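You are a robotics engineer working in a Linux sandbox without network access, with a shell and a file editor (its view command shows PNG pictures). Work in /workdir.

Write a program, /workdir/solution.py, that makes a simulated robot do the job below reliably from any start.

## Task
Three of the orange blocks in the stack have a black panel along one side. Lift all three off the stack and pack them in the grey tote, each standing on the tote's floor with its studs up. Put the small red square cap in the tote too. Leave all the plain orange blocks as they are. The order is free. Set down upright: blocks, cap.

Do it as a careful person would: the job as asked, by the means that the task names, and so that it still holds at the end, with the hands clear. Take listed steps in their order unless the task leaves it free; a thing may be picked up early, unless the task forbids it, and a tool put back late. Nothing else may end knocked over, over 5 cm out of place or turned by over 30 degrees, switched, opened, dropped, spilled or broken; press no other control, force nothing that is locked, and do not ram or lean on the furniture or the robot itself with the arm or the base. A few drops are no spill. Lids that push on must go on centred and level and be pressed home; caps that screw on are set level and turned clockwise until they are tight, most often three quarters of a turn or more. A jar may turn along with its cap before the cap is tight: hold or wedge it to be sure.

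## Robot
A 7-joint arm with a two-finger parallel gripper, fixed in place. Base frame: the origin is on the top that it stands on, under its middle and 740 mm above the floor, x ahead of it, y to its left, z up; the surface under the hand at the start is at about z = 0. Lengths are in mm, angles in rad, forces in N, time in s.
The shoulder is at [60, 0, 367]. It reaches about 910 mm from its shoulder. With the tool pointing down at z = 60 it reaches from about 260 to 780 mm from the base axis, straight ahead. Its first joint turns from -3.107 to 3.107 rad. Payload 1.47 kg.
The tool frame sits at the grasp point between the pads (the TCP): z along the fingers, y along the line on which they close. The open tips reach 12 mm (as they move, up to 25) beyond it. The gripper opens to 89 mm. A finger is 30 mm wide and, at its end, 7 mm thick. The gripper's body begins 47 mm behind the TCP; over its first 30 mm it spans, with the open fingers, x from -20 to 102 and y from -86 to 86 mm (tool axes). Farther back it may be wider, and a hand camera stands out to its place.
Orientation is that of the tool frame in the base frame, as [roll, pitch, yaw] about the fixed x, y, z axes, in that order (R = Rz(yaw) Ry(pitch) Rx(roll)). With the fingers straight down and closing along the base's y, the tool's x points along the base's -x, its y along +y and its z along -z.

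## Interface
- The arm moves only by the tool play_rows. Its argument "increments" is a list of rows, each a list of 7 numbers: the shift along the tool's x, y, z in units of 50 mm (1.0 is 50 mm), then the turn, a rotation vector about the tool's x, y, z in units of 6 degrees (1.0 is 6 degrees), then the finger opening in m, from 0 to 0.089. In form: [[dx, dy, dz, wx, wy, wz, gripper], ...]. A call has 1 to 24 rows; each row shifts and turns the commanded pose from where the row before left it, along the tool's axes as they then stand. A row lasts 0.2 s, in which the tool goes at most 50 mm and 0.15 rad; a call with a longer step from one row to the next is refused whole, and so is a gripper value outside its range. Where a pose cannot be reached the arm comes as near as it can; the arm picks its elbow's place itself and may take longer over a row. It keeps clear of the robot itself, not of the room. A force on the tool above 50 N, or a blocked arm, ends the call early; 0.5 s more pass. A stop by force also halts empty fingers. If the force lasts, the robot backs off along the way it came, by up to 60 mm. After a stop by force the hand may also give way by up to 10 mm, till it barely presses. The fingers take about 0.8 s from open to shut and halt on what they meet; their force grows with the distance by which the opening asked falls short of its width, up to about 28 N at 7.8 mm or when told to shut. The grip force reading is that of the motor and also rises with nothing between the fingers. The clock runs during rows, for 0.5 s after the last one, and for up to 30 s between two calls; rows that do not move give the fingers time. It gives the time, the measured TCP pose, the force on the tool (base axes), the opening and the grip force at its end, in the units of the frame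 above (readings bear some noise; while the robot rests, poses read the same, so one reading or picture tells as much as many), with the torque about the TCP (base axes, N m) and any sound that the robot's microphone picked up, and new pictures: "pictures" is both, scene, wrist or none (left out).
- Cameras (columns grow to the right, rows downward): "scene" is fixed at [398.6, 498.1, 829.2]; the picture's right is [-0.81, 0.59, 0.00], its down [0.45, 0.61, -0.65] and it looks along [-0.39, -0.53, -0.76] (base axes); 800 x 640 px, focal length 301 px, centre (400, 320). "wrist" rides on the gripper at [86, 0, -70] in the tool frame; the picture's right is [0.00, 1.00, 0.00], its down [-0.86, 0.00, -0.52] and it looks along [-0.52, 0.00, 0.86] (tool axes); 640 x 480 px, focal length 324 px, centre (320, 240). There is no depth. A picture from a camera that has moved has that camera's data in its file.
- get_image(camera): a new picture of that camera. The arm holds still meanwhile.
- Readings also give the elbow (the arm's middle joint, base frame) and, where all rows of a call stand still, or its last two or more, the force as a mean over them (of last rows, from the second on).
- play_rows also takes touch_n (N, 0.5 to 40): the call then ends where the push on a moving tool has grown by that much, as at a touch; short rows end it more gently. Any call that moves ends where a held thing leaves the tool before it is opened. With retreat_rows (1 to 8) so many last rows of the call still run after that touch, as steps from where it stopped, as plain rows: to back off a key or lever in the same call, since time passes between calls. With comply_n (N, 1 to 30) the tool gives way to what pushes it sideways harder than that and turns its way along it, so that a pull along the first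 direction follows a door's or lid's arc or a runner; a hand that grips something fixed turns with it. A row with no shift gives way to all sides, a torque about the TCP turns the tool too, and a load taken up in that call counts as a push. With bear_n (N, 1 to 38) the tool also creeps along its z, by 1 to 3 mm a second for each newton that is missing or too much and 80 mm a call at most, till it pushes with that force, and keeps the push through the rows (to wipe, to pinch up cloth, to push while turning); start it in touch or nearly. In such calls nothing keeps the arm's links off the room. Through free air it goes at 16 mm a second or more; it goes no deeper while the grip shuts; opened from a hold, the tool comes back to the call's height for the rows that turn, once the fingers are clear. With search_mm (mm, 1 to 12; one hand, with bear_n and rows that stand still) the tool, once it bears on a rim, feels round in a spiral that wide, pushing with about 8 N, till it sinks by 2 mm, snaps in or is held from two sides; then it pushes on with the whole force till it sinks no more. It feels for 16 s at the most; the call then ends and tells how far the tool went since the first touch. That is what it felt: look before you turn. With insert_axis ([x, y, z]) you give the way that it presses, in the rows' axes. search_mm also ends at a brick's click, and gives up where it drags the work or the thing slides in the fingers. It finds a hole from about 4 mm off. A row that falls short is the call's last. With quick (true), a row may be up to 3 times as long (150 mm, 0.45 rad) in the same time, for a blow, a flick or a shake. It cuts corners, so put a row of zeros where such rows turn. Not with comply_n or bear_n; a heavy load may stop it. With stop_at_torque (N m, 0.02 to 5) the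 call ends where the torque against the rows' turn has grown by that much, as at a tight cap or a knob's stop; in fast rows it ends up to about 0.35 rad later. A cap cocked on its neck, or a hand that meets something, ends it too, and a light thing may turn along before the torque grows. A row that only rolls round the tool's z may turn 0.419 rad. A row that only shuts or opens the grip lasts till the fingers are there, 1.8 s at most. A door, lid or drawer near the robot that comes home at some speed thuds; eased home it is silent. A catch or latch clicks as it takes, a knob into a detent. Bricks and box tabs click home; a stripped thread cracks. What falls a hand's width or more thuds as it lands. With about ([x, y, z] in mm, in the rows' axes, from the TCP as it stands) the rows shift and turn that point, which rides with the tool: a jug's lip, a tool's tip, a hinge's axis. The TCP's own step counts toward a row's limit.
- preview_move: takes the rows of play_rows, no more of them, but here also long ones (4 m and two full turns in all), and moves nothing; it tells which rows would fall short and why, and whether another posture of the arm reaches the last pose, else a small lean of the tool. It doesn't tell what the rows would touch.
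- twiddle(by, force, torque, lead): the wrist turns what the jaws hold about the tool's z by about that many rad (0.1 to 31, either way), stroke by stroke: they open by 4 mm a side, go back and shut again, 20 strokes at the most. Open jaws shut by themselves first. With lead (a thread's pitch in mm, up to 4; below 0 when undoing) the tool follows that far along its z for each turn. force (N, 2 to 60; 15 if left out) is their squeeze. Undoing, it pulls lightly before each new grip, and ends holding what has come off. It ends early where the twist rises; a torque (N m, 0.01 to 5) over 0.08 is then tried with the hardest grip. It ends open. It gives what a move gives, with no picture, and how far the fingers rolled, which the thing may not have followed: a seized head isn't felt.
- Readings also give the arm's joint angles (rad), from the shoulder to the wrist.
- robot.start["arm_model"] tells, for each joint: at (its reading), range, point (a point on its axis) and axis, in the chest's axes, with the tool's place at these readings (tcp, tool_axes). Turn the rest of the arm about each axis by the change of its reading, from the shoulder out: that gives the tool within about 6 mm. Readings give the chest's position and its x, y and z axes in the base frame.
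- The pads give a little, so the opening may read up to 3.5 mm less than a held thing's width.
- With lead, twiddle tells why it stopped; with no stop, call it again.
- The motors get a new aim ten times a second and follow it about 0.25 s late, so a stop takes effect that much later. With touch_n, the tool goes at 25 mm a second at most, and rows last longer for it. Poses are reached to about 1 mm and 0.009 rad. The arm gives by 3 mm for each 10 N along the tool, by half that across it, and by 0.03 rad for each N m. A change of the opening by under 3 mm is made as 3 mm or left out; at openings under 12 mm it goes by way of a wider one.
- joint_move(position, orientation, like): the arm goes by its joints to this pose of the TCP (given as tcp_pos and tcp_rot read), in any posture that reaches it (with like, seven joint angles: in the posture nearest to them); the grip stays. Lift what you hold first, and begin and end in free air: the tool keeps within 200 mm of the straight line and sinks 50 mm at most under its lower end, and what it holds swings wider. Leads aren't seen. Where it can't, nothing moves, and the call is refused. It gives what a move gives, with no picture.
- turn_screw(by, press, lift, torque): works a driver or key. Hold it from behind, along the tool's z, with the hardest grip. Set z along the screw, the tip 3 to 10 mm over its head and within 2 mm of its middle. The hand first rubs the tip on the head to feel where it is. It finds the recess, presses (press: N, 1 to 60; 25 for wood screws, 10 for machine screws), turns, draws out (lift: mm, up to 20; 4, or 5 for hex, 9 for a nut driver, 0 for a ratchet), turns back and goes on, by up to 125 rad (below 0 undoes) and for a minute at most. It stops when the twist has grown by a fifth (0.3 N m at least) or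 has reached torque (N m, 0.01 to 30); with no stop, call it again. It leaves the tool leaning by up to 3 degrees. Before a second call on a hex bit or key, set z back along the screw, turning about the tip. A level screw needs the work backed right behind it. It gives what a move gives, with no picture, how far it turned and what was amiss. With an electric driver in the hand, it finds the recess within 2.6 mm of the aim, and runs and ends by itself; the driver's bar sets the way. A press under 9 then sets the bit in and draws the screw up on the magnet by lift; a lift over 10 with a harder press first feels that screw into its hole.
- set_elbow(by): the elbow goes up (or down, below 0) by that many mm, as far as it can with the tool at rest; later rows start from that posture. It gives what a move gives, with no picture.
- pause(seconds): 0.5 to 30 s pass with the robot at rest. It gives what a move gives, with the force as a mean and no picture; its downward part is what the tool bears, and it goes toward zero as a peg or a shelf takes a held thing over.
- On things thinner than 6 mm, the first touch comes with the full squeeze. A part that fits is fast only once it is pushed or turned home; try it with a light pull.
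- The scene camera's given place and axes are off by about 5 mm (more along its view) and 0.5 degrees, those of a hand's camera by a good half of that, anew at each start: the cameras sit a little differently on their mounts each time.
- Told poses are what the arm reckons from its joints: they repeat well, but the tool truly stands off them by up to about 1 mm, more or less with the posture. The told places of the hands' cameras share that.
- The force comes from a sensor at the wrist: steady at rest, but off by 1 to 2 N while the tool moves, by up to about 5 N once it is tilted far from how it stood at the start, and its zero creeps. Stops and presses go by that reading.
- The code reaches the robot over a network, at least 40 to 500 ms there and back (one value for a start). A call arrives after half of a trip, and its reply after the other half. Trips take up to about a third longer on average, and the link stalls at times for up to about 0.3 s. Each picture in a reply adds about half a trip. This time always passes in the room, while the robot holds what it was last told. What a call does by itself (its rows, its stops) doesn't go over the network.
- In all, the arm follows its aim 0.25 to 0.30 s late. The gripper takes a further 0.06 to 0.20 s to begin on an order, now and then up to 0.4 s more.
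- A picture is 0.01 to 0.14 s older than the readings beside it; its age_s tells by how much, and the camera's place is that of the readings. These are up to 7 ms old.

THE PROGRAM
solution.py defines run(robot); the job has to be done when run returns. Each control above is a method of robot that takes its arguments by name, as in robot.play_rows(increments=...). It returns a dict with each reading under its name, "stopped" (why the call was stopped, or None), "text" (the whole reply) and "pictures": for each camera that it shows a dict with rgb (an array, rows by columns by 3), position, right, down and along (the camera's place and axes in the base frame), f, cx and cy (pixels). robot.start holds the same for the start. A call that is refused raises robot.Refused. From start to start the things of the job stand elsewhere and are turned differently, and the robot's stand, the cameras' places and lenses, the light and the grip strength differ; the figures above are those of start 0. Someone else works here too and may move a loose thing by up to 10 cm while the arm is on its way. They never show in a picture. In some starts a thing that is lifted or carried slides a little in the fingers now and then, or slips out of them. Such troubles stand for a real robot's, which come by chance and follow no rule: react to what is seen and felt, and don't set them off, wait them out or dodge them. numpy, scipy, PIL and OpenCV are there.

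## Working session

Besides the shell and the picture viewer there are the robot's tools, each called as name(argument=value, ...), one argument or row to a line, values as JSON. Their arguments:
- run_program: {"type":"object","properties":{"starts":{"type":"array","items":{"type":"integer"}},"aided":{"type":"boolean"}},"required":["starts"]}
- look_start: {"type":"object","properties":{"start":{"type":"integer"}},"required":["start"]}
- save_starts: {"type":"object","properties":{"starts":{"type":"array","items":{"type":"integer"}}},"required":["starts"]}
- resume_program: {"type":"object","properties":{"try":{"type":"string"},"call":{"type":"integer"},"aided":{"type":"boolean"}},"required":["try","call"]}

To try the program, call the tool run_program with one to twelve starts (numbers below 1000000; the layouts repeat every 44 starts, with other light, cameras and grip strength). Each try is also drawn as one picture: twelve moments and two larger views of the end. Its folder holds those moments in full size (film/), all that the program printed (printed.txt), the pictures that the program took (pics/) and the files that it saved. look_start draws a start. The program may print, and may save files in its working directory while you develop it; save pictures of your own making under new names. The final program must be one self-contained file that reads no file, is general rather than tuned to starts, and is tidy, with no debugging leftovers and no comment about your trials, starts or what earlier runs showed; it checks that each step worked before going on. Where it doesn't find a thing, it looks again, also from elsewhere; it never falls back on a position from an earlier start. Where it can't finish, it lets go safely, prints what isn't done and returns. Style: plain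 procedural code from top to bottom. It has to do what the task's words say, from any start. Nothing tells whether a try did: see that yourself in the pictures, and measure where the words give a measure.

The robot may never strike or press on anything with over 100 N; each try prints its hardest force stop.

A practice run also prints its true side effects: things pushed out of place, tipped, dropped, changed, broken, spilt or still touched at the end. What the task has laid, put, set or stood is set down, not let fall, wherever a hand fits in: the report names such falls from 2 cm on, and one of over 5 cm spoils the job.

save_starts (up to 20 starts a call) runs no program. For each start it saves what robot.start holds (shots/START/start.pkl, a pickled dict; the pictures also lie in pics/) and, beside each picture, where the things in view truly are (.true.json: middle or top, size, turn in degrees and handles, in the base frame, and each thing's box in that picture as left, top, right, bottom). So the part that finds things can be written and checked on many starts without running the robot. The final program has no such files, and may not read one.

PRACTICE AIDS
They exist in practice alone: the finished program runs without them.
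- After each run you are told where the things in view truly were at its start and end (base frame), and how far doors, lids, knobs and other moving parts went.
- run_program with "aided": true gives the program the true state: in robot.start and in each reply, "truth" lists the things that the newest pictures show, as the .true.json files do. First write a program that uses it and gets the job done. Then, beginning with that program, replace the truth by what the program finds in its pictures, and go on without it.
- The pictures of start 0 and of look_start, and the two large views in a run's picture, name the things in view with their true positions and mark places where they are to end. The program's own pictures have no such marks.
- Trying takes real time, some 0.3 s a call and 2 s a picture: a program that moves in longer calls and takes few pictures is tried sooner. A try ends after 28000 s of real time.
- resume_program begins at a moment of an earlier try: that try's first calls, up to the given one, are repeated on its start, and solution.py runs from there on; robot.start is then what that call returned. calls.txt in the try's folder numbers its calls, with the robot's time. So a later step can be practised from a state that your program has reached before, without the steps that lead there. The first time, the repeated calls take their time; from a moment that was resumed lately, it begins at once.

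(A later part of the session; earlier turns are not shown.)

```bash
cd /workdir/dev && ls -la && cat mk.sh && wc -l core.py vision.py shapes.py wire.py main.py && cat core.py
```

```text
total 528
drwxr-xr-x 2 agent agent  4096 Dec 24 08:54 .
drwxr-xr-x 7 agent agent  4096 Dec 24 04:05 ..
-rw-r--r-- 1 agent agent  6690 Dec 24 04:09 aided.py
-rw-r--r-- 1 agent agent  2688 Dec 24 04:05 base.py
-rw-r--r-- 1 agent agent   550 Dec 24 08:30 cfg.py
-rw-r--r-- 1 agent agent 22351 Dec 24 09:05 core.py
-rw-r--r-- 1 agent agent 13710 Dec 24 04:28 core_v1.py
-rw-r--r-- 1 agent agent 17823 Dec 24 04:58 core_v2.py
-rw-r--r-- 1 agent agent 20870 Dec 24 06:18 core_v3.py
-rw-r--r-- 1 agent agent 21340 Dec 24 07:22 core_v4.py
-rw-r--r-- 1 agent agent   499 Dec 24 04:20 data.py
-rw-r--r-- 1 agent agent  1994 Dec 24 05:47 dropdata.py
-rw-r--r-- 1 agent agent  1369 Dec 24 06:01 dropnear.py
-rw-r--r-- 1 agent agent   457 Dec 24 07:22 ed.py
-rw-r--r-- 1 agent agent  2199 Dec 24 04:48 exp1.py
-rw-r--r-- 1 agent agent  1123 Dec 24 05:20 exp2.py
-rw-r--r-- 1 agent agent   509 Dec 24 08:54 faketote.py
-rw-r--r-- 1 agent agent  1374 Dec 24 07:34 inject.py
-rw-r--r-- 1 agent agent  2224 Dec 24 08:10 lib.py
-rwxr-xr-x 1 agent agent   229 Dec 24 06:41 log.sh
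-rw-r--r-- 1 agent agent 26949 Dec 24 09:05 main.py
-rw-r--r-- 1 agent agent 18575 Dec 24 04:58 main_v2.py
-rw-r--r-- 1 agent agent 26442 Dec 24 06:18 main_v3.py
-rw-r--r-- 1 agent agent 25735 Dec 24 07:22 main_v4.py
-rwxr-xr-x 1 agent agent   206 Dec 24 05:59 mk.sh
-rw-r--r-- 1 agent agent   338 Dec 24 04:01 mont.py
-rw-r--r-- 1 agent agent   990 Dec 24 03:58 pack.py
-rw-r--r-- 1 agent agent    95 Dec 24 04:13 quiet.py
-rw-r--r-- 1 agent agent   933 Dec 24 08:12 resume.py
-rwxr-xr-x 1 agent agent   671 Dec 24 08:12 rs.sh
-rw-r--r-- 1 agent agent  2201 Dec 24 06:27 shapes.py
-rw-r--r-- 1 agent agent  6851 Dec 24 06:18 shapes_v3.py
-rwxr-xr-x 1 agent agent   612 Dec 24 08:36 show.sh
-rw-r--r-- 1 agent agent  1162 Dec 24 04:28 sweep.py
-rw-r--r-- 1 agent agent   657 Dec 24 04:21 t1.py
-rw-r--r-- 1 agent agent  1329 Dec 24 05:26 t10.py
-rw-r--r-- 1 agent agent  1283 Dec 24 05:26 t11.py
-rw-r--r-- 1 agent agent   821 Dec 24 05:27 t12.py
-rw-r--r-- 1 agent agent   415 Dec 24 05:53 t13.py
-rw-r--r-- 1 agent agent  1026 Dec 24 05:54 t14.py
-rw-r--r-- 1 agent agent   521 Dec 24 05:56 t15.py
-rw-r--r-- 1 agent agent  1276 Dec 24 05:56 t16.py
-rw-r--r-- 1 agent agent  1333 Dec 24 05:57 t17.py
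-rw-r--r-- 1 agent agent   542 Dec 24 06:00 t18.py
-rw-r--r-- 1 agent agent   777 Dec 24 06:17 t19.py
-rw-r--r-- 1 agent agent  1273 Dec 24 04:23 t2.py
-rw-r--r-- 1 agent agent  1832 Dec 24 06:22 t20.py
-rw-r--r-- 1 agent agent   945 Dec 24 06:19 t21.py
-rw-r--r-- 1 agent agent  1677 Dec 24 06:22 t22.py
-rw-r--r-- 1 agent agent   740 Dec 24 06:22 t23.py
-rw-r--r-- 1 agent agent   921 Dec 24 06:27 t24.py
-rw-r--r-- 1 agent agent   419 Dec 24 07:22 t25.py
-rw-r--r-- 1 agent agent  3027 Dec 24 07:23 t26.py
-rw-r--r-- 1 agent agent   963 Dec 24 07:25 t27.py
-rw-r--r-- 1 agent agent  1500 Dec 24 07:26 t28.py
-rw-r--r-- 1 agent agent   981 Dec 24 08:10 t29.py
-rw-r--r-- 1 agent agent   420 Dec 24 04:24 t3.py
-rw-r--r-- 1 agent agent   914 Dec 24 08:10 t30.py
-rw-r--r-- 1 agent agent   664 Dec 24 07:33 t31.py
-rw-r--r-- 1 agent agent   341 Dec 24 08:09 t32.py
-rw-r--r-- 1 agent agent  1296 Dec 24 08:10 t33.py
-rw-r--r-- 1 agent agent   302 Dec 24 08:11 t34.py
-rw-r--r-- 1 agent agent   899 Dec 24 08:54 t35.py
-rw-r--r-- 1 agent agent   254 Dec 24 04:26 t4.py
-rw-r--r-- 1 agent agent   259 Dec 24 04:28 t5.py
-rw-r--r-- 1 agent agent  1459 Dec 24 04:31 t6.py
-rw-r--r-- 1 agent agent   430 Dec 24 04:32 t7.py
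-rw-r--r-- 1 agent agent   880 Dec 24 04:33 t8.py
-rw-r--r-- 1 agent agent   983 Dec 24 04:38 t9.py
-rw-r--r-- 1 agent agent  3189 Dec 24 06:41 trace.py
-rw-r--r-- 1 agent agent   956 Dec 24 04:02 u.py
-rw-r--r-- 1 agent agent 10293 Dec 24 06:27 vision.py
-rw-r--r-- 1 agent agent  9862 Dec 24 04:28 vision_v1.py
-rw-r--r-- 1 agent agent 10506 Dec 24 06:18 vision_v3.py
-rw-r--r-- 1 agent agent  6307 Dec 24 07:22 wire.py
-rw-r--r-- 1 agent agent  5052 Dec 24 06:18 wire_v3.py
-rw-r--r-- 1 agent agent  6255 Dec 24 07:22 wire_v4.py
#!/bin/sh
# mk.sh [extra dev files]  -> ../solution.py
cd /workdir/dev && cat core.py vision.py shapes.py wire.py main.py "$@" > ../solution.py && python3 -c "import runpy;runpy.run_path('../solution.py')"
  500 core.py
  199 vision.py
   42 shapes.py
  102 wire.py
  559 main.py
 1402 total
"""Packs the three panelled blocks and the red cap into the grey tote.

The tote's floor has room for the three blocks only, so the cap, which has a
socket underneath, is stood on one of their studs. Lengths are in mm. A pose is
a 4 x 4 matrix in the base frame.
"""
import itertools
import operator

import cv2
import numpy as np
from scipy import ndimage
from scipy.optimize import least_squares
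from scipy.spatial import ConvexHull
from scipy.spatial.transform import Rotation

# A block's frame lies in the middle of its top face, x along its length.
BLOCK_HALF = np.array([101.5, 50.7])
BLOCK_HEIGHT = 101.6
STUD_X, STUD_HEIGHT, STUD_WIDTH = 50.5, 25.4, 54.0
SOCKET_WIDTH, WEB_WIDTH = 60.0, 48.5
STACK_TOP, STACK_PITCH = 260.6, np.array([204.7, 103.2])
# The frames of the tote and the cap lie in the middle of their rims.
TOTE_OUTER, TOTE_INNER = np.array([199.0, 149.0]), np.array([187.5, 137.5])
TOTE_HEIGHT, TOTE_FLOOR = 180.0, 4.0
CAP_HALF, CAP_WALL, CAP_MOUTH, CAP_HEIGHT = 43.0, 8.0, 70.0, 94.0

# Ways to fill the tote: x, y and heading of each block in the tote's frame.
LAYOUTS = [[(112, 0, 90), (-61.5, 62, 0), (-61.5, -62, 0)],
           [(-112, 0, 90), (61.5, 62, 0), (61.5, -62, 0)],
           [(-118, 0, 90), (0, 0, 90), (118, 0, 90)]]

SHOULDER = np.array([60.0, 0.0, 367.0])
UPPER_ARM, FOREARM, WRIST_OFFSET, HAND_LENGTH = 297.7, 351.2, 76.0, 247.0
CAMERA_AT = np.array([86.0, 0.0, -70.0])
CAMERA_ALONG = np.array([-0.5175, 0.0, 0.8557])
UP = np.array([0.0, 0.0, 1.0])
CORNER_SIGNS = np.array(list(itertools.product((-1, 1), repeat=3)))
TRAVEL_HEIGHT, CARRY_HEIGHT, HOVER_HEIGHT, STACK_LIFT = 380.0, 228.0, 215.0, 60.0
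FULL_OPENING, PICK_PLAY, PUT_PLAY = 89.0, 21.0, 12.0
SLIDE = 15.0
TRIES = 12
GRID_CELL = 10.0
KNOWN_SCORE, FOUND_SCORE = 1.0, 2.5
LEVEL, ANY_WAY = np.array([(1, 1, 0, 0, 0, 1), (1, 1, 1, 1, 1, 1)])

# The newest readings and what is known about the room.
state = {}
random = np.random.default_rng()


# ---------------------------------------------------------------- geometry

def pose(position=(0, 0, 0), yaw=0.0):
    """An upright pose, its heading in degrees."""
    result = turn("z", yaw)
    result[:3, 3] = position
    return result


def turn(axis, degrees):
    return nudge(degrees * np.eye(6)[3 + "xyz".index(axis)])


def nudge(change):
    """The pose made of a shift and a rotation vector in degrees."""
    result = np.eye(4)
    result[:3, :3] = cv2.Rodrigues(np.radians(change[3:]))[0]
    result[:3, 3] = change[:3]
    return result


def shifted(poses, offset):
    result = np.array(poses, float)
    result[..., :3, 3] += offset
    return result


def carried(frame, points):
    """Points given in a frame (or in each of several), in its parent's frame."""
    return np.asarray(points, float) @ np.swapaxes(frame[..., :3, :3], -1, -2) + frame[..., None, :3, 3]


def heading(frame):
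    return np.degrees(np.arctan2(frame[1, 0], frame[0, 0]))


def tilt(frame):
    return np.degrees(np.arccos(np.clip(frame[2, 2], -1, 1)))


def apart(one, other):
    """Level distance between two poses."""
    return np.linalg.norm(one[:2, 3] - other[:2, 3])


def turned(one, other):
    """The angle between two poses."""
    return Rotation.from_matrix(one[:3, :3].T @ other[:3, :3]).magnitude()


def unit(vectors):
    return vectors / (np.linalg.norm(vectors, axis=-1, keepdims=True) + 1e-9)


def dot(a, b):
    return np.sum(a * b, axis=-1)


def wrapped(angle, period=2 * np.pi):
    return (angle + period / 2) % period - period / 2


inverse = np.linalg.inv
first = operator.itemgetter(0)


# ---------------------------------------------------------------- shapes

# A shape is a list of boxes (pose, half sizes); the first one is the thing's body.
BLOCK_SHAPE = [(pose((0, 0, -BLOCK_HEIGHT / 2)), (*BLOCK_HALF, BLOCK_HEIGHT / 2)),
               (pose((-STUD_X, 0, 0)), (24.5, 24.5, STUD_HEIGHT)), (pose((STUD_X, 0, 0)), (24.5, 24.5, STUD_HEIGHT))]
CAP_SHAPE = [(pose((0, 0, -CAP_HEIGHT / 2)), (CAP_HALF, CAP_HALF, CAP_HEIGHT / 2))]
TOTE_SHAPE = [wall for x, y in ((TOTE_OUTER + TOTE_INNER) / 2, -(TOTE_OUTER + TOTE_INNER) / 2)
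              for wall in ((pose((x, 0, -TOTE_HEIGHT / 2)), (7, TOTE_OUTER[1], TOTE_HEIGHT / 2)),
                           (pose((0, y, -TOTE_HEIGHT / 2)), (TOTE_OUTER[0], 7, TOTE_HEIGHT / 2)))]
STAND_SHAPE = [(pose((2, 40, 50)), (140, 175, 50)), (pose((-100, 170, 600)), (30, 30, 600)),
               (pose((60, 0, 250)), (65, 65, 180))]

# "squares" (x, z, side) are the edges of studs, sockets and mouths; "flips" turn the body into itself.
BLOCK = {"name": "block", "shape": BLOCK_SHAPE, "colour": "orange", "fill": 0.1, "turns": (0, 180),
         "sag": 0.3, "room": 115, "flips": [turn("x", angle) for angle in (0, 90, 180, 270)],
         "squares": [(x, z, side) for x in (-STUD_X, STUD_X)
                     for z, side in ((STUD_HEIGHT, 47), (0, 53), (-BLOCK_HEIGHT, SOCKET_WIDTH))]}
CAP = {"name": "cap", "shape": CAP_SHAPE, "colour": "red", "fill": 0.5, "turns": (0, 90, 180, 270),
       "sag": 0, "room": 70, "flips": BLOCK["flips"] + [turn("y", 90), turn("y", 270)],
       "squares": [(0, 0, CAP_MOUTH), (0, -CAP_HEIGHT, 58)]}


def solid(shape, frame, margin=0):
    """The boxes of a shape at a pose, grown by a margin."""
    return [(frame @ part, np.add(half, margin)) for part, half in shape]


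def corners(box):
    return carried(box[0], CORNER_SIGNS * box[1])


def lowest(shape, frame):
    return min(corners(box)[:, 2].min() for box in solid(shape, frame))


def skin(shape, frame):
    """Points spread over a shape's body."""
    body, half = solid(shape, frame)[0]
    return carried(body, np.array(list(itertools.product((-1, -0.5, 0, 0.5, 1), (-1, 0, 1), (-1, 0, 1)))) * half)


def middle(thing):
    return (thing["pose"] @ thing["shape"][0][0])[:3, 3]


def upright(thing):
    return tilt(thing["pose"]) < 10


def in_tote(point):
    return bool(np.all(np.abs(carried(inverse(state["tote"]), [point])[0, :2]) < TOTE_INNER))


def resting(shape, rest, place, yaw):
    """A shape's pose where it rests on the table, tipped by `rest`."""
    frame = pose(place, yaw) @ rest @ inverse(shape[0][0])
    return shifted(frame, -UP * lowest(shape, frame))


def tote_walls():
    return [] if state["tote"] is None else solid(TOTE_SHAPE, state["tote"])


def tote_bulk():
    return [(shifted(state["tote"], -UP * TOTE_HEIGHT), (*TOTE_OUTER, TOTE_HEIGHT))]


def others(thing, margin=0, colour=None):
    """The boxes of all known things but this one and the tote, or of those of one colour."""
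    return [box for other in state["things"] + state["scenery"]
            if other is not thing and colour in (None, other["colour"])
            for box in solid(other["shape"], other["pose"], margin)]


# ---------------------------------------------------------------- arm model

def postures(tools):
    """Elbow-up joint angles for tool poses, with the places of elbow and wrist."""
    axis = tools[:, :3, 2]
    flange = tools[:, :3, 3] - HAND_LENGTH * axis - SHOULDER
    forearm = unit(flange * [1, 1, 0])
    for _ in range(20):
        offset = unit(forearm - dot(forearm, axis)[:, None] * axis)
        wrist = flange - WRIST_OFFSET * offset
        out = unit(wrist * [1, 1, 0])
        reach = np.clip(np.linalg.norm(wrist, axis=1), 60, UPPER_ARM + FOREARM - 0.5)
        slope = np.arctan2(wrist[:, 2], dot(wrist, out))
        upper = slope + np.arccos((UPPER_ARM**2 + reach**2 - FOREARM**2) / (2 * UPPER_ARM * reach))
        lower = slope - np.arccos((FOREARM**2 + reach**2 - UPPER_ARM**2) / (2 * FOREARM * reach)) - 0.2225
        forearm = out * np.cos(lower)[:, None] + UP * np.sin(lower)[:, None]
    side = np.cross(UP, out)
    hinge = unit(np.cross(forearm, axis))
    shoulder = np.pi / 2 - upper - 0.1773
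    joints = np.stack([np.arctan2(out[:, 1], out[:, 0]), shoulder, 0 * shoulder, np.pi / 2 - shoulder - lower,
                       np.arctan2(dot(np.cross(side, hinge), forearm), dot(side, hinge)),
                       np.arccos(np.clip(dot(forearm, axis), -1, 1)),
                       np.arctan2(-dot(offset, tools[:, :3, 1]), dot(offset, tools[:, :3, 0]))], axis=1)
    elbow = UPPER_ARM * (out * np.cos(upper)[:, None] + UP * np.sin(upper)[:, None])
    return joints, elbow + SHOULDER, wrist + SHOULDER


def ramp(value, fine, limit):
    """A cost that is 0 up to `fine`, 1 at `limit` and infinite beyond it."""
    share = np.maximum((value - fine) / (limit - fine), 0)
    return np.where(share > 1, np.inf, share**2)


def strain(tools):
    """How awkward tool poses are for the arm; infinite where out of its reach."""
    joints, _, wrist = postures(tools)
    reach, radius = (np.linalg.norm((wrist - SHOULDER)[:, :axes], axis=1) for axes in (3, 2))
    cramp = (ramp(reach, 300, 245) + ramp(radius, 220, 150) + ramp(joints[:, 1], -0.5, -0.9)
             + ramp(np.abs(joints[:, 4]), 1.0, 2.0) + ramp(joints[:, 5], 0.6, 0.25))
    twist = ramp(np.abs(joints[:, 4]), 2.0, 2.3) + ramp(np.abs(joints[:, 6]), 2.4, 2.9)
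    return (np.minimum(cramp, 10) + np.where(joints[:, 5] > 0.25, twist, 0)
            + ramp(reach, 625, 645) + ramp(reach, 200, 185) + ramp(radius, 140, 120)
            + ramp(joints[:, 0], 1.75, 1.95) + ramp(joints[:, 0], -1.9, -2.3) + ramp(joints[:, 5], 1.9, 2.3))


def tip_length(gap):
    """How far the finger tips stand beyond the TCP at this opening."""
    return np.sqrt(55**2 - (gap / 2 - 9)**2) - 30


def hand_balls(gap):
    """Balls (x, y, z, radius in the tool frame) that outline the hand."""
    balls = [(90, 0, -79, 19), (60, 0, -102, 10), (-43, 0, -88, 17), (-43, 0, -108, 17),
             (0, 0, -160, 42), (0, 0, -200, 45), (0, 0, -245, 50)]
    for side in (-1, 1):
        balls += [(x, side * (gap / 2 + 5), z, 5) for x in (-11, 11) for z in (tip_length(gap) - 5, 0)]
        balls += [(0, side * (gap / 2 + 10), -22, 13), (0, side * (0.42 * gap + 32), -38, 9),
                  (0, side * (0.34 * gap + 49), -53, 7), (0, side * 29, -68, 27),
                  (0, side * 22, -100, 33), (0, side * 12, -130, 38)]
    return np.array(balls, float)


def box_distance(points, boxes):
    """Signed distance from points to the nearest of the boxes, up to 150 mm."""
    nearest = np.full(points.shape[:-1], 150.0)
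    low, high = points.reshape(-1, 3).min(axis=0), points.reshape(-1, 3).max(axis=0)
    for frame, half in boxes:
        if np.linalg.norm(np.clip(frame[:3, 3], low, high) - frame[:3, 3]) < np.linalg.norm(half) + 150:
            over = np.abs((points - frame[:3, 3]) @ frame[:3, :3]) - half
            distance = np.linalg.norm(np.maximum(over, 0), axis=-1) + np.minimum(over.max(axis=-1), 0)
            nearest = np.minimum(nearest, distance)
    return nearest


def clearance(tools, gap, boxes):
    """Least distance of hand and forearm from the boxes and the table, for each tool pose."""
    balls = hand_balls(gap)
    _, elbow, wrist = postures(tools)
    arm = np.stack([wrist + share * (elbow - wrist) for share in (0, 0.25, 0.5, 0.75)], axis=1)
    points = np.concatenate([carried(tools, balls[:, :3]), arm], axis=1)
    radii = np.concatenate([balls[:, 3], [62, 62, 70, 80]])
    return (np.minimum(box_distance(points, boxes), points[..., 2]) - radii).min(axis=1)


# ---------------------------------------------------------------- grips

def stud_grip(side, lean, roll, skew):
    """The tool's pose in a block's frame, closing on the stud at +x: lengthwise for an odd side, else crosswise."""
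    grip = turn("y", roll) @ turn("z", 90 * side + skew) @ turn("x", 180) @ turn("y", lean)
    tip = tip_length(STUD_WIDTH)
    fingers = carried(grip, list(itertools.product((-15, 15), (-33, 33), (tip, tip - 53))))
    contact = carried(grip, [(-np.clip(lean, -11, 11), 0, tip)])[0]
    return shifted(grip, (STUD_X - contact[0], -contact[1], 1.5 - fingers[:, 2].min()))


def wall_grip(side, lean, wall, mouth, deepest):
    """The tool's pose closing along x on a wall, with a finger as deep in the mouth beside it as it fits."""
    cos, tan = np.cos(np.radians(lean)), np.tan(np.radians(abs(lean))) + 1e-9
    deep = min(deepest * cos, (mouth - 10 - 15 / cos - 15 * cos) / tan)
    ahead = np.sign(lean) * (15 / cos + deep * tan - 15 * cos) / 2
    return (turn("z", 90 * side) @ pose((ahead, 0, -deep)) @ turn("x", 180) @ turn("y", lean)
            @ pose((0, 0, -tip_length(wall))))


def both_ways(*leans):
    return [0, *leans, *np.negative(leans)]


def top_grips(thing):
    """Grips on a block's stud or the cap's rim, with their costs. Leaning ones serve what is far, near or tipped."""
    tipped = tilt(thing["pose"]) > 30
    if thing["name"] == "cap":
        choices = list(itertools.product((-1, 1), (-48, -30, -15, 0, 15, 25, 35, 42, 48), [0], [0]))
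        grips = [pose((CAP_HALF - CAP_WALL / 2, 0, 0)) @ wall_grip(side, lean, CAP_WALL, CAP_MOUTH, 40)
                 for side, lean, *_ in choices]
    else:
        angles = ((both_ways(15, 30, 45, 60, 75, 83, 90, 95, 100), both_ways(6), both_ways(8, 16)) if tipped else
                  ((-15, 0, 15, 25, 35, 44), (-3, 0, 3, 5, 7, 9), [0]))
        choices = list(itertools.product((0, 2) if abs(thing["pose"][2, 0]) > 0.7 else (-1, 1), *angles))
        grips = [stud_grip(*choice) for choice in choices]
    _, lean, roll, skew = np.abs(choices).T
    costs = np.maximum(lean - 90, 0) / 2 if tipped else (lean > 0) + (lean / 35)**2
    return np.array(grips), costs + (roll / 4)**2 + (skew / 6)**2


def spare_grips(thing):
    """Grips for when the top can't be had: on the web between a block's sockets, or round the whole cap."""
    if thing["name"] == "block":
        underside = turn("x", 180) @ pose((0, 0, BLOCK_HEIGHT))
        choices = np.array(list(itertools.product((-1, 1), both_ways(15, 30, 45, 55, 65, 72))))
        grips = [underside @ wall_grip(side, lean, WEB_WIDTH, STUD_WIDTH, STUD_HEIGHT) for side, lean in choices]
        return np.array(grips), (choices[:, 1] / 45)**4
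    grips = np.array([pose((0, 0, -CAP_HEIGHT / 2), 90) @ turn("y", lean) for lean in range(0, 360, 15)])
    reach = np.abs(grips[:, :3, 2]) @ CAP_SHAPE[0][1]
    grips = shifted(grips, (24 - reach)[:, None] * grips[:, :3, 2])
    return grips, 3 * (1 + (thing["pose"] @ grips)[:, 2, 2])


def span(thing, grips):
    """How wide a thing is between the fingers in a grip, or in several of one sort."""
    grip = grips.reshape(-1, 4, 4)[0]
    if thing["name"] == "block":
        return STUD_WIDTH if grip[2, 3] > 0 else WEB_WIDTH
    return CAP_WALL if abs(grip[:3, 3] @ grip[:3, 1]) > 1 else 2 * CAP_HALF


def opening(thing, grips, play):
    return min(span(thing, grips) + play, FULL_OPENING)


def drawn_off(thing, grips):
    """Grips drawn back so far that the opened fingers can rise freely: off a face, out of a mouth or from under."""
    on_stud = span(thing, grips) == STUD_WIDTH
    back = 0 if on_stud and tilt(thing["pose"]) < 95 else 68
    return shifted(grips @ pose((0, 0, -back)), 7 * UP * on_stud)


def grip_costs(thing, frame, grips, play, lift):
    """What it costs to hold a thing at this pose by each grip, to come and go, and to be `lift` above."""
    tools, boxes = frame @ grips, tote_walls() + others(thing)
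    room = np.min([clearance(poses, opening(thing, grips, play), boxes)
                   for poses in (tools, frame @ drawn_off(thing, grips), shifted(tools, UP * lift / 2))], axis=0)
    return (np.maximum(strain(tools), strain(frame @ drawn_off(thing, grips))) + strain(shifted(tools, UP * lift))
            + 2 * ramp(room, 18, 5 if tilt(frame) < 30 else 1))


def slot_poses(tote, slot):
    """Both ways round for a block in a slot; a crosswise one leaves room for the knuckles."""
    x, y, yaw = slot
    level = TOTE_FLOOR + BLOCK_HEIGHT - TOTE_HEIGHT
    return [tote @ pose((x, y, level), yaw + flip) @ pose((-9 if yaw else 0, 0, 0)) for flip in (0, 180)]


# ---------------------------------------------------------------- motion

def note(reply):
    """Takes in the readings of a reply. If the held thing has left the fingers, notes where it fell from."""
    tool = np.eye(4)
    tool[:3, :3] = Rotation.from_euler("xyz", reply["tcp_rot"]).as_matrix()
    tool[:3, 3] = reply["tcp_pos"]
    thing = state["held"]
    if thing is not None and reply["finger_gap"] < max(span(thing, state["grip"]) - 8, CAP_WALL / 2):
        frame = (tool if reply["stopped"] else state["tool"]) @ inverse(state["grip"])
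        if thing["status"] != "stacked" or apart(frame, thing["pose"]) > 80:
            thing.update(status="fallen", pose=frame)
        state["held"] = None
    state.update(tool=tool, gap=reply["finger_gap"])
    return reply


def distance_to(tool):
    return np.linalg.norm((tool - state["tool"])[:3, 3])


def follow(robot, path, **options):
    """Plays a path of tool poses, one row each; tells whether the tool got to its end without a stop."""
    while path:
        rows, last = [], state["tool"]
        for tool in path[:24]:
            step = inverse(last) @ tool
            spin = Rotation.from_matrix(step[:3, :3]).as_rotvec(degrees=True)
            rows.append([*(step[:3, 3] / 50).tolist(), *(spin / 6).tolist(), state["opening"] / 1000])
            last = tool
        reply = note(robot.play_rows(increments=rows, **options))
        if reply["stopped"] or distance_to(last) > 6 or turned(last, state["tool"]) > 0.05:
            return False
        path = path[24:] and line(state["tool"], path[24], 48) + path[25:]
    return True


def line(start, goal, step):
    spin = Rotation.from_matrix(start[:3, :3].T @ goal[:3, :3]).as_rotvec()
    way = goal[:3, 3] - start[:3, 3]
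    count = int(max(np.linalg.norm(way) / step, np.linalg.norm(spin) / 0.14)) + 1
    path = []
    for share in np.arange(1, count + 1) / count:
        tool = shifted(start, share * way)
        tool[:3, :3] = start[:3, :3] @ Rotation.from_rotvec(share * spin).as_matrix()
        path.append(tool)
    return path


def move(robot, goal, step=25, **options):
    """Goes straight to a tool pose; tells whether it got there without a stop."""
    return follow(robot, line(state["tool"], goal, step), **options)


def way_back(path):
    """A path in reverse, from where the tool is nearest to it."""
    here = np.argmin([distance_to(tool) for tool in path])
    return line(state["tool"], path[here], 25) + path[:here][::-1]


def set_fingers(robot, opening):
    state["opening"] = opening
    follow(robot, [state["tool"]] * 3)


def arc(start, goal):
    """An eased path round the shoulder that turns the hand the way its last joint allows."""
    ends = np.array([start, goal])
    places = ends[:, :3, 3] - SHOULDER * [1, 1, 0]
    radius, bearing = np.hypot(places[:, 0], places[:, 1]), np.arctan2(places[:, 1], places[:, 0])
    joints = postures(ends)[0]
    expected = np.diff(joints[:, 0] - joints[:, 6])[0]
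    change = goal[:3, :3] @ start[:3, :3].T
    spin = expected + wrapped(np.arctan2(change[1, 0] - change[0, 1], change[0, 0] + change[1, 1]) - expected)
    rest = (Rotation.from_rotvec(-spin * UP) * Rotation.from_matrix(change)).as_rotvec()
    length = np.linalg.norm([np.ptp(radius), radius.max() * np.ptp(bearing), np.ptp(places[:, 2])])
    count = int(1.5 * max(length / 45, (abs(spin) + np.linalg.norm(rest)) / 0.13)) + 2
    path = []
    for time in np.arange(1, count + 1) / count:
        share = time * time * (3 - 2 * time)
        mix = np.array([1 - share, share])
        tool = pose((SHOULDER[0] + mix @ radius * np.cos(mix @ bearing),
                     mix @ radius * np.sin(mix @ bearing), mix @ places[:, 2]))
        rotation = Rotation.from_rotvec(share * spin * UP) * Rotation.from_rotvec(share * rest)
        tool[:3, :3] = rotation.as_matrix() @ start[:3, :3]
        path.append(tool)
    return path


def swing(robot, goal):
    """Goes to a tool pose by the joints, ending with the elbow up, or else along an arc."""
    try:
        reply = note(robot.joint_move(position=goal[:3, 3].tolist(),
                                      orientation=Rotation.from_matrix(goal[:3, :3]).as_euler("xyz").tolist(),
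                                      like=postures(goal[None])[0][0].tolist()))
    except robot.Refused:
        return follow(robot, arc(state["tool"], goal))
    return not reply["stopped"]


def raised(tool, height):
    """A tool pose brought up to a height, and in or out as far as the arm's reach asks."""
    steps = np.arange(-300, 151, 10)
    offsets = UP * max(height - tool[2, 3], 0) + steps[:, None] * unit((tool[:3, 3] - SHOULDER) * [1, 1, 0])
    tools = shifted([tool] * len(steps), offsets)
    return tools[np.argmin(np.minimum(strain(tools), 1e3) + (steps / 40)**2)]


def travel(robot, goal):
    """Takes the hand to a pose, passing above everything and feeling its way down."""
    for height in (TRAVEL_HEIGHT, TRAVEL_HEIGHT + 130):
        start, end = (raised(tool, height) if tool[2, 3] < height - 5 else tool for tool in (state["tool"], goal))
        if clearance(np.array(arc(start, end)), FULL_OPENING, others(None)).min() > 50:
            break
    if start is not state["tool"]:
        move(robot, start)
    return swing(robot, end) and (end is goal or move(robot, goal, touch_n=8))


def view_pose(target, distance, twist=0, aside=0, outward=0):
    """An easy tool pose from which the hand camera looks down at a point.

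    The camera is turned by about `twist` round its line of sight, which leans by about `aside` and `outward`.
    """
    bearing = np.degrees(np.arctan2(target[1], target[0] - SHOULDER[0]))
    downward = turn("x", 180) @ turn("y", np.degrees(np.arccos(CAMERA_ALONG[2])))
    tools, costs = [], []
    for yaw, slant, lean in itertools.product(range(-135, 136, 45), range(-40, 61, 10), {aside, aside / 2, 0}):
        tool = turn("z", bearing) @ turn("y", -slant) @ turn("x", lean) @ turn("z", yaw) @ downward
        for scale in (0.85, 1, 1.25, 1.6):
            tools.append(shifted(tool, target - tool[:3, :3] @ (CAMERA_AT + scale * distance * CAMERA_ALONG)))
            costs.append(((slant - outward) / 22)**2 + ((lean - aside) / 8)**2 + ((yaw - twist) / 35)**2
                         + 5 * abs(scale - 1))
    tools = np.array(tools)
    costs += strain(tools) + ramp(clearance(tools, FULL_OPENING, tote_walls() + others(None)), 80, 40)
    return tools[np.argmin(costs)] if np.isfinite(costs.min()) else None
```

```bash
cd /workdir/dev && cat vision.py
```

```text
# ---------------------------------------------------------------- pictures

def remounted(picture, mount):
    return {**picture, "camera": picture["camera"] @ mount}


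def camera_matrix(picture):
    lens = np.array([[picture["f"], 0, picture["cx"] - 0.5], [0, picture["f"], picture["cy"] - 0.5], [0, 0, 1]])
    return lens @ picture["camera"][:3, :3].T


def project(picture, points):
    seen = (points - picture["camera"][:3, 3]) @ camera_matrix(picture).T
    return seen[..., :2] / np.maximum(seen[..., 2:], 1)


def rays(picture, columns, rows):
    pixels = np.stack([columns, rows, np.ones_like(rows)], axis=-1)
    return unit(pixels @ inverse(camera_matrix(picture)).T)


def pierce(origin, directions, box):
    """Where rays enter and leave a box; those that miss it leave before they enter."""
    frame, half = box
    slowness = 1 / (frame[:3, :3].T @ directions.T + 1e-9)
    middle = ((frame[:3, 3] - origin) @ frame[:3, :3])[:, None] * slowness
    spread = np.abs(slowness) * np.array(half)[:, None]
    return (middle - spread).max(axis=0), (middle + spread).min(axis=0)


def depth(origin, directions, boxes):
    """How far rays go till they meet one of the boxes."""
    nearest = np.full(len(directions), np.inf)
    for box in boxes:
        enter, leave = pierce(origin, directions, box)
        nearest = np.where((leave > np.maximum(enter, 0)) & (enter < nearest), enter, nearest)
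    return nearest


def covered(picture, boxes):
    """Which pixels the boxes cover."""
    mask = np.zeros(picture["rgb"].shape[:2], np.uint8)
    for box in boxes:
        outline = np.clip(project(picture, corners(box)), -2e4, 2e4)
        cv2.fillConvexPoly(mask, cv2.convexHull(outline.astype(np.int32)), 1)
    return mask > 0


def finger_boxes(tool, gap):
    boxes = []
    for side in (-1, 1):
        boxes.append((tool @ pose((0, side * (gap / 2 + 6), tip_length(gap) - 20)), (19, 11, 24)))
        boxes.append((tool @ pose((0, side * (gap / 2 + 10), tip_length(gap) - 50)), (19, 18, 16)))
        boxes.append((tool @ pose((0, side * 42, -48)), (19, 42, 14)))
    return boxes


def with_glare(layer, bright):
    """A colour layer with those bright patches added that the colour mostly surrounds."""
    patches, count = ndimage.label(bright & (layer < 0.9))
    borders = np.where(patches == 0, ndimage.maximum_filter(patches, 5), 0).ravel()
    enclosed = np.bincount(borders, layer.ravel() - 0.5, count + 1) > 0
    return np.where(enclosed[patches] & (patches > 0), 1, layer)


def develop(picture):
    """Adds colour layers to a picture just taken; they are NaN where the fingers are."""
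    rgb = cv2.GaussianBlur(np.asarray(picture["rgb"], np.float32), (0, 0), 0.7)
    red, green, blue = np.moveaxis(rgb, 2, 0)
    chroma = red - np.minimum(green, blue)
    hue = (green - blue) / np.maximum(chroma, 1)
    vivid = np.maximum(np.minimum((chroma / (red + 1) - 0.66) / 0.12, (chroma - 55) / 25), (chroma - 110) / 30)
    orange = np.minimum(vivid, (hue - 0.27) / 0.08)
    ruddy = np.minimum.reduce([(0.66 - green / (red + 1)) / 0.1, (red - green - 14) / 8, (0.22 - hue) / 0.08])
    layers = {"orange": with_glare(np.clip(0.5 + orange / 2, 0, 1), (red + chroma / 2 > 215) & (ruddy < 0)),
              "red": with_glare(np.clip(0.5 + ruddy / 2, 0, 1), (red > 150) & (red - green > 35) & (hue < 0.25)),
              "pale": 4 * np.log(rgb.min(axis=2) + 15), "bright": 4 * np.log(rgb.max(axis=2) + 15),
              "warm": (red + green - 0.3 * blue) / 60}
    camera = np.eye(4)
    camera[:3] = np.column_stack([picture[key] for key in ("right", "down", "along", "position")])
    picture = {**picture, "camera": camera @ state["mount"]}
    held = [] if state["held"] is None else solid(state["held"]["shape"], state["tool"] @ inverse(state["grip"]), 8)
    layers["pale"][covered(picture, held)] = np.nan
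    fingers = covered(picture, finger_boxes(state["tool"], state["gap"]))
    return {**picture, **{name: np.where(fingers, np.nan, layer) for name, layer in layers.items()}}


# ---------------------------------------------------------------- flat patterns

# A pattern is a list of patches: (layer, what, sign, x, y, half length, half width).
# `what` is the layer's "level" or its slope along "x" or "y".
RIM = [patch for side in (-1, 1) for half, sign in ((TOTE_OUTER, -side), (TOTE_INNER, side))
       for patch in (("pale", "x", sign, side * half[0], 0, 0, 125), ("pale", "y", sign, 0, side * half[1], 175, 0))]
PANEL_TOP = [("orange", "level", -1, -36, 40, 36, 5), ("orange", "level", -1, 36, 40, 36, 5),
             ("orange", "level", 1, -94, 39, 2, 6), ("orange", "level", 1, 94, 39, 2, 6),
             ("orange", "level", 1, 0, 20, 92, 5), ("orange", "level", 1, 0, -15, 92, 28)]
TOP_EDGES = [("warm", "y", -1, -38, 30.3, 36, 0), ("warm", "y", -1, 38, 30.3, 36, 0),
             ("warm", "x", 1, -99.5, 0, 0, 44), ("warm", "x", -1, 99.5, 0, 0, 44), ("warm", "y", 1, 0, -49.5, 92, 0)]


def plan_views(picture, frame, reach, cell, layer):
    """A layer redrawn on a frame's x-y plane, as its level and its two slopes."""
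    corner = carried(frame, [(-reach * cell, -reach * cell, 0)])[0] - picture["camera"][:3, 3]
    warp = camera_matrix(picture) @ np.column_stack([cell * frame[:3, 0], cell * frame[:3, 1], corner])
    flat = cv2.warpPerspective(picture[layer], warp, (2 * reach + 1,) * 2,
                               flags=cv2.INTER_LINEAR | cv2.WARP_INVERSE_MAP, borderValue=np.nan)
    if layer == "orange":
        return {"level": 2 * flat - 1}
    along_y, along_x = np.gradient(cv2.GaussianBlur(flat, (5, 5), 0.8))
    return {"x": along_x / (np.abs(along_x) + 0.25), "y": along_y / (np.abs(along_y) + 0.25)}


def patch_scores(pictures, pattern, frame, span, cell):
    """For shifts of up to `span` cells: how well each patch fits, and how much of it is seen."""
    cells = np.round(np.array([patch[3:] for patch in pattern]) / cell).astype(int)
    reach = span + (np.abs(cells[:, :2]) + cells[:, 2:]).max() + 4
    views = [plan_views(picture, frame, reach, cell, pattern[0][0]) for picture in pictures]
    sums = {what: [cv2.integral(sum(part(view[what]) for view in views).astype(np.float32))
                   for part in (np.nan_to_num, np.isfinite)] for what in views[0]}
    fits, seen = [], []
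    for (_, what, sign, *_), (x, y, dx, dy) in zip(pattern, cells):
        left, right, top, bottom = (slice(reach + edge - span, reach + edge + span + 1)
                                    for edge in (x - dx, x + dx + 1, y - dy, y + dy + 1))
        total, count = ((table[bottom, right] - table[bottom, left] - table[top, right] + table[top, left])
                        / ((2 * dx + 1) * (2 * dy + 1)) for table in sums[what])
        fits.append(sign * total)
        seen.append(count)
    return np.array(fits), np.array(seen)


def matches(pictures, pattern, around, span, yaws, cell, count=1):
    """The poses in the plane of `around` where a pattern fits best, the best first."""
    found, span = [], int(span / cell)
    for yaw in yaws:
        frame = around @ turn("z", yaw)
        score = patch_scores(pictures, pattern, frame, span, cell)[0].mean(axis=0)
        for _ in range(count):
            row, column = np.unravel_index(np.argmax(score), score.shape)
            found.append((score[row, column], frame @ pose(((column - span) * cell, (row - span) * cell, 0))))
            cv2.circle(score, (int(column), int(row)), int(70 / cell), -1, -1)
    return sorted(found, key=lambda match: -match[0])


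def edge_marks(picture, pattern, frame, width):
    """Where a pattern's edges show within `width` of a pose.

    Gives a row for each spot in view: its ray in camera axes, the axis across the edge,
    the edge's place on that axis, and whether there is a clear edge at all.
    """
    steps = np.arange(-width - 3, width + 3.1, 0.5)
    marks = []
    for layer, what, sign, x, y, dx, dy in pattern:
        axis = "xy".index(what)
        spots = np.linspace((x - dx, y - dy, 0), (x + dx, y + dy, 0), int((dx + dy) / 4))
        lines = carried(frame, spots[:, None] + steps[:, None] * np.eye(3)[axis])
        pixels = project(picture, lines).astype(np.float32)
        values = cv2.remap(picture[layer], pixels, None, cv2.INTER_LINEAR, borderValue=np.nan)
        slopes = sign * ndimage.gaussian_filter1d(values, 2, axis=1, order=1, mode="nearest")[:, 6:-6]
        for slope, row in zip(slopes, pixels[:, 6:-6]):
            if np.isfinite(slope).all():
                column, line = row[np.argmax(slope)] + 0.5
                marks.append((column - picture["cx"], line - picture["cy"], picture["f"],
                              axis, (x, y)[axis], slope.max() > 0.03))
    return np.array(marks).reshape(-1, 6)


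def edge_errors(camera, marks, frame):
    """How far the marks lie off the edges of a pattern at a pose."""
    local = inverse(frame) @ camera
    directions = marks[:, :3] @ local[:3, :3].T
    spots = local[:3, 3] - directions * local[2, 3] / directions[:, 2:]
    return np.where(marks[:, 3] == 0, spots[:, 0], spots[:, 1]) - marks[:, 4]


def fit_edges(pictures, pattern, frame, mount_play=(1e-3, 1e-3)):
    """Refines a pattern's pose in its plane, and the camera's mounting within (mm, degrees).

    Gives the pose, the share of the visible edges that fit it, and the mounting's change.
    """
    mount = np.eye(4)
    play = np.array([30, 30, 10, *np.repeat(mount_play, (3, 2)), 1e-3])
    for width in (11, 6, 4):
        marks = [edge_marks(remounted(picture, mount), pattern, frame, width) for picture in pictures]
        clear = [rows[rows[:, 5] > 0] for rows in marks]

        def unpack(change):
            return frame @ pose((*change[:2], 0), change[2]), nudge(change[3:])

        def errors(change):
            new_frame, new_mount = unpack(change)
            misses = np.concatenate([edge_errors(picture["camera"] @ new_mount, rows, new_frame)
                                     for picture, rows in zip(pictures, clear)])
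            return np.concatenate([misses / np.hypot(1, misses / 4), change / play])

        result = least_squares(errors, np.zeros(9), x_scale=play, max_nfev=30)
        frame, mount = unpack(result.x)
    return frame, np.sum(np.abs(result.fun[:-9]) < 2) / max(sum(map(len, marks)), 20), mount
```

```bash
cd /workdir/dev && cat shapes.py wire.py
```

```text
# ---------------------------------------------------------------- patches of colour

def sample(picture, layer, points):
    """A layer's values where a grid of points shows; NaN where they are out of sight."""
    values = cv2.remap(picture[layer], project(picture, points).astype(np.float32), None,
                       cv2.INTER_LINEAR, borderValue=np.nan)
    origin = picture["camera"][:3, 3]
    hidden = depth(origin, points.reshape(-1, 3) - origin, tote_walls()) < 1
    return np.where(hidden.reshape(values.shape), np.nan, values)


def grid(around, span, height):
    steps = np.arange(-span, span + 1, GRID_CELL)
    return np.stack(np.broadcast_arrays(around[0] + steps, around[1] + steps[:, None], height), axis=-1)


def unexplained(pictures, thing):
    """The pictures with the other known things of this thing's colour blanked in that colour's layer."""
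    colour = thing["colour"]
    return [{**picture, colour: np.where(covered(picture, others(thing, 5, colour)), np.nan, picture[colour])}
            for picture in pictures]


def lumps(pictures, thing, around, span, heights):
    """The places within `span` that the pictures agree to be filled with a thing's colour, the surest first."""
    points, pictures = np.array([grid(around, span, height) for height in heights]), unexplained(pictures, thing)
    votes = np.array([sum(np.nan_to_num(3 * sample(picture, thing["colour"], level) - 2) for picture in pictures)
                      for level in points])
    votes = ndimage.gaussian_filter(np.maximum(votes, 0), (1, 2.5, 2.5))
    peaks = (votes == ndimage.maximum_filter(votes, (9, 15, 15))) & (votes > 0.4)
    peaks &= np.linalg.norm((points - around)[..., :2], axis=-1) < span
    return points[peaks][np.argsort(-votes[peaks])]


def filled(pictures, thing, frame):
    """The share of a thing's body that shows its colour, were it at this pose."""
    body, half = solid(thing["shape"], frame)[0]
    points = carried(body, [np.array(list(itertools.product((-0.8, -0.3, 0.3, 0.8), repeat=3))) * half])
    values = np.array([sample(picture, thing["colour"], points) for picture in pictures])
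    return np.nansum(values) / max(np.isfinite(values).sum(), 1)


# ---------------------------------------------------------------- solid things

def wires(box, step):
    """Spots along a box's edges: each a point, the edge's direction and the normals of its two faces."""
    frame, half = box
    spots = []
    for (along, *across), signs in itertools.product(((0, 1, 2), (1, 2, 0), (2, 0, 1)), CORNER_SIGNS[:4, 1:]):
        direction, normals = np.eye(3)[along], np.eye(3)[across] * signs[:, None]
        for share in np.linspace(-1, 1, 2 * int(2 * half[along] / step) + 1)[1::2]:
            spots.append((frame[:3, 3] + (normals.sum(axis=0) + share * direction) * half, direction, *normals))
    return np.array(spots)


def with_edges(picture, thing):
    """Adds the depth of what may hide a thing, and for eight directions the distance to an edge near its colour."""
    rgb = cv2.GaussianBlur(np.asarray(picture["rgb"], np.float32), (0, 0), 1.2)
    grey, tint = (np.array([cv2.Sobel(rgb @ np.float32(mix), -1, *order) for order in ((1, 0), (0, 1))])
                  for mix in ((1, 1, 1), (2, -2, 0)))
    slopes = np.where(np.hypot(*grey) > np.hypot(*tint), grey, tint)
    edges = cv2.Canny(*slopes.astype(np.int16), 25, 50, L2gradient=True) > 0
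    edges &= ndimage.maximum_filter(picture[thing["colour"]] > 0.5, 31)
    angle = np.arctan2(-slopes[0], slopes[1])
    gaps = [cv2.distanceTransform(np.uint8(~edges | (np.abs(wrapped(angle - way, np.pi)) > 0.33)), cv2.DIST_L2, 5)
            for way in np.arange(8) * np.pi / 8]
    rows, columns = np.indices(edges.shape)[:, 2::4, 2::4]
    depths = depth(picture["camera"][:3, 3], rays(picture, columns.ravel(), rows.ravel()), tote_walls() + others(thing))
    blind = ndimage.binary_dilation(np.isnan(picture["red"][rows, columns]), border_value=1)
    return {**picture, "edges": np.array(gaps), "depth": np.where(blind, 0, depths.reshape(rows.shape))}


def wire_hits(picture, spots, frames, width):
    """For each pose and spot: from 0.6 on a like edge to -0.4 at `width` from it; NaN where it is out of sight."""
    origin, points = picture["camera"][:3, 3], carried(frames, spots[:, 0])
    pixels, distances = project(picture, points), np.linalg.norm(points - origin, axis=-1)
    runs = project(picture, carried(frames, spots[:, 0] + spots[:, 1])) - pixels
    ways = np.round(np.arctan2(runs[..., 1], runs[..., 0]) * 8 / np.pi).astype(int) % 8
    columns, rows = (np.clip(pixels[..., axis] + 0.5, 0, picture["red"].shape[1 - axis] - 1).astype(int)
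                     for axis in (0, 1))
    misses = np.minimum(picture["edges"][ways, rows, columns] * np.minimum(distances / picture["f"], 1.5) / width, 1)
    eyes = np.einsum("nj,njk->nk", origin - frames[:, :3, 3], frames[:, :3, :3])
    facing = np.any([eyes @ normals.T > dot(spots[:, 0], normals) for normals in (spots[:, 2], spots[:, 3])], axis=0)
    return np.where(facing & (picture["depth"][rows // 4, columns // 4] > distances - 10), 0.6 - misses, np.nan)


def poses_of(rows):
    """Poses from rows of x, y, z, roll, pitch and yaw in degrees."""
    frames = shifted(np.tile(np.eye(4), (len(rows), 1, 1)), rows[:, :3])
    frames[:, :3, :3] = Rotation.from_euler("xyz", rows[:, 3:], degrees=True).as_matrix()
    return frames


def narrow_down(views, frames, width, free):
    """One round of a search. Gives the top score, and the best poses followed by variations of them."""
    hits = np.hstack([wire_hits(picture, spots, frames, width) for picture, spots in views])
    scores = np.nansum(hits, axis=1) / np.sqrt(np.isfinite(hits).sum(axis=1) + 20)
    best = frames[np.argsort(-scores)[:width**2]]
    parents = best[random.integers(len(best), size=12 * width**2 + 200)]
    changes = poses_of(random.normal(0, width / 4, (len(parents), 6)) * free)
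    return scores.max(), np.concatenate([best, parents @ changes])


def polish(pictures, thing, frame, free):
    """Score and pose of a thing, refined with all its edges; it moves in the `free` ones of six ways."""
    body, half = thing["shape"][0]
    boxes = [(pose(), np.subtract(half, 1))]
    boxes += [(inverse(body) @ pose((x, 0, z)), (side / 2, side / 2, 0)) for x, z, side in thing["squares"]]
    spots, views = np.concatenate([wires(box, 13) for box in boxes]), []
    for picture in pictures:
        origin = picture["camera"][:3, 3]
        sights = depth(origin, carried(frame @ body, spots[:, 0]) - origin, solid(thing["shape"], frame, -2))
        views.append((picture, spots[sights > 1]))
    frames = (frame @ body)[None]
    for width in (12, 10, 8, 6, 5, 4, 4, 4):
        score, frames = narrow_down(views, frames, width, free)
    frame = frames[0] @ inverse(body)
    return score if filled(pictures, thing, frame) > thing["fill"] else 0, frame


def fit_thing(pictures, thing, place, upright=False):
    """Score and pose of a thing seen round a place, whichever way it stands, lies or leans on something."""
    pictures, (body, half) = [with_edges(picture, thing) for picture in pictures], thing["shape"][0]
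    reach = thing["room"] + 45
    rows = random.uniform((*(place[:2] - reach), 40, 0, -1, 0), (*(place[:2] + reach), 360, 90, 1, 180), (230000, 6))
    rows[:, 4] = 45 * rows[:, 4]**3 + random.choice((0, 90), len(rows), p=(0.85, 0.15))
    free = LEVEL if upright else ANY_WAY
    frames = poses_of(rows[:8000] * LEVEL + (0, 0, half[2], 0, 0, 0) if upright else rows)
    for width in (24, 20, 16, 13, 10, 8):
        ends = carried(frames, [(half[1] - half[0], 0, 0), (half[0] - half[1], 0, 0)])
        gap = np.minimum(box_distance(ends, tote_walls() + others(thing)), ends[..., 2]).min(axis=1) - half[2]
        spots = wires((pose(), np.subtract(half, 1)), half[0] * (20 + width) / 100)
        _, frames = narrow_down([(picture, spots) for picture in pictures],
                                frames[np.abs(gap + 5) <= max(25, np.abs(gap + 5).min())], width, free)
    return max((polish(pictures, thing, frames[0] @ flip @ inverse(body), free)
                for flip in thing["flips"][:1 if upright else None]), key=first)


def refit(pictures, thing, frame, free=LEVEL):
    """A thing's pose, refined from one that it should be near; None if it isn't seen there."""
    score, frame = polish([with_edges(picture, thing) for picture in pictures], thing, frame, free)
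    return frame if score > KNOWN_SCORE else None
```

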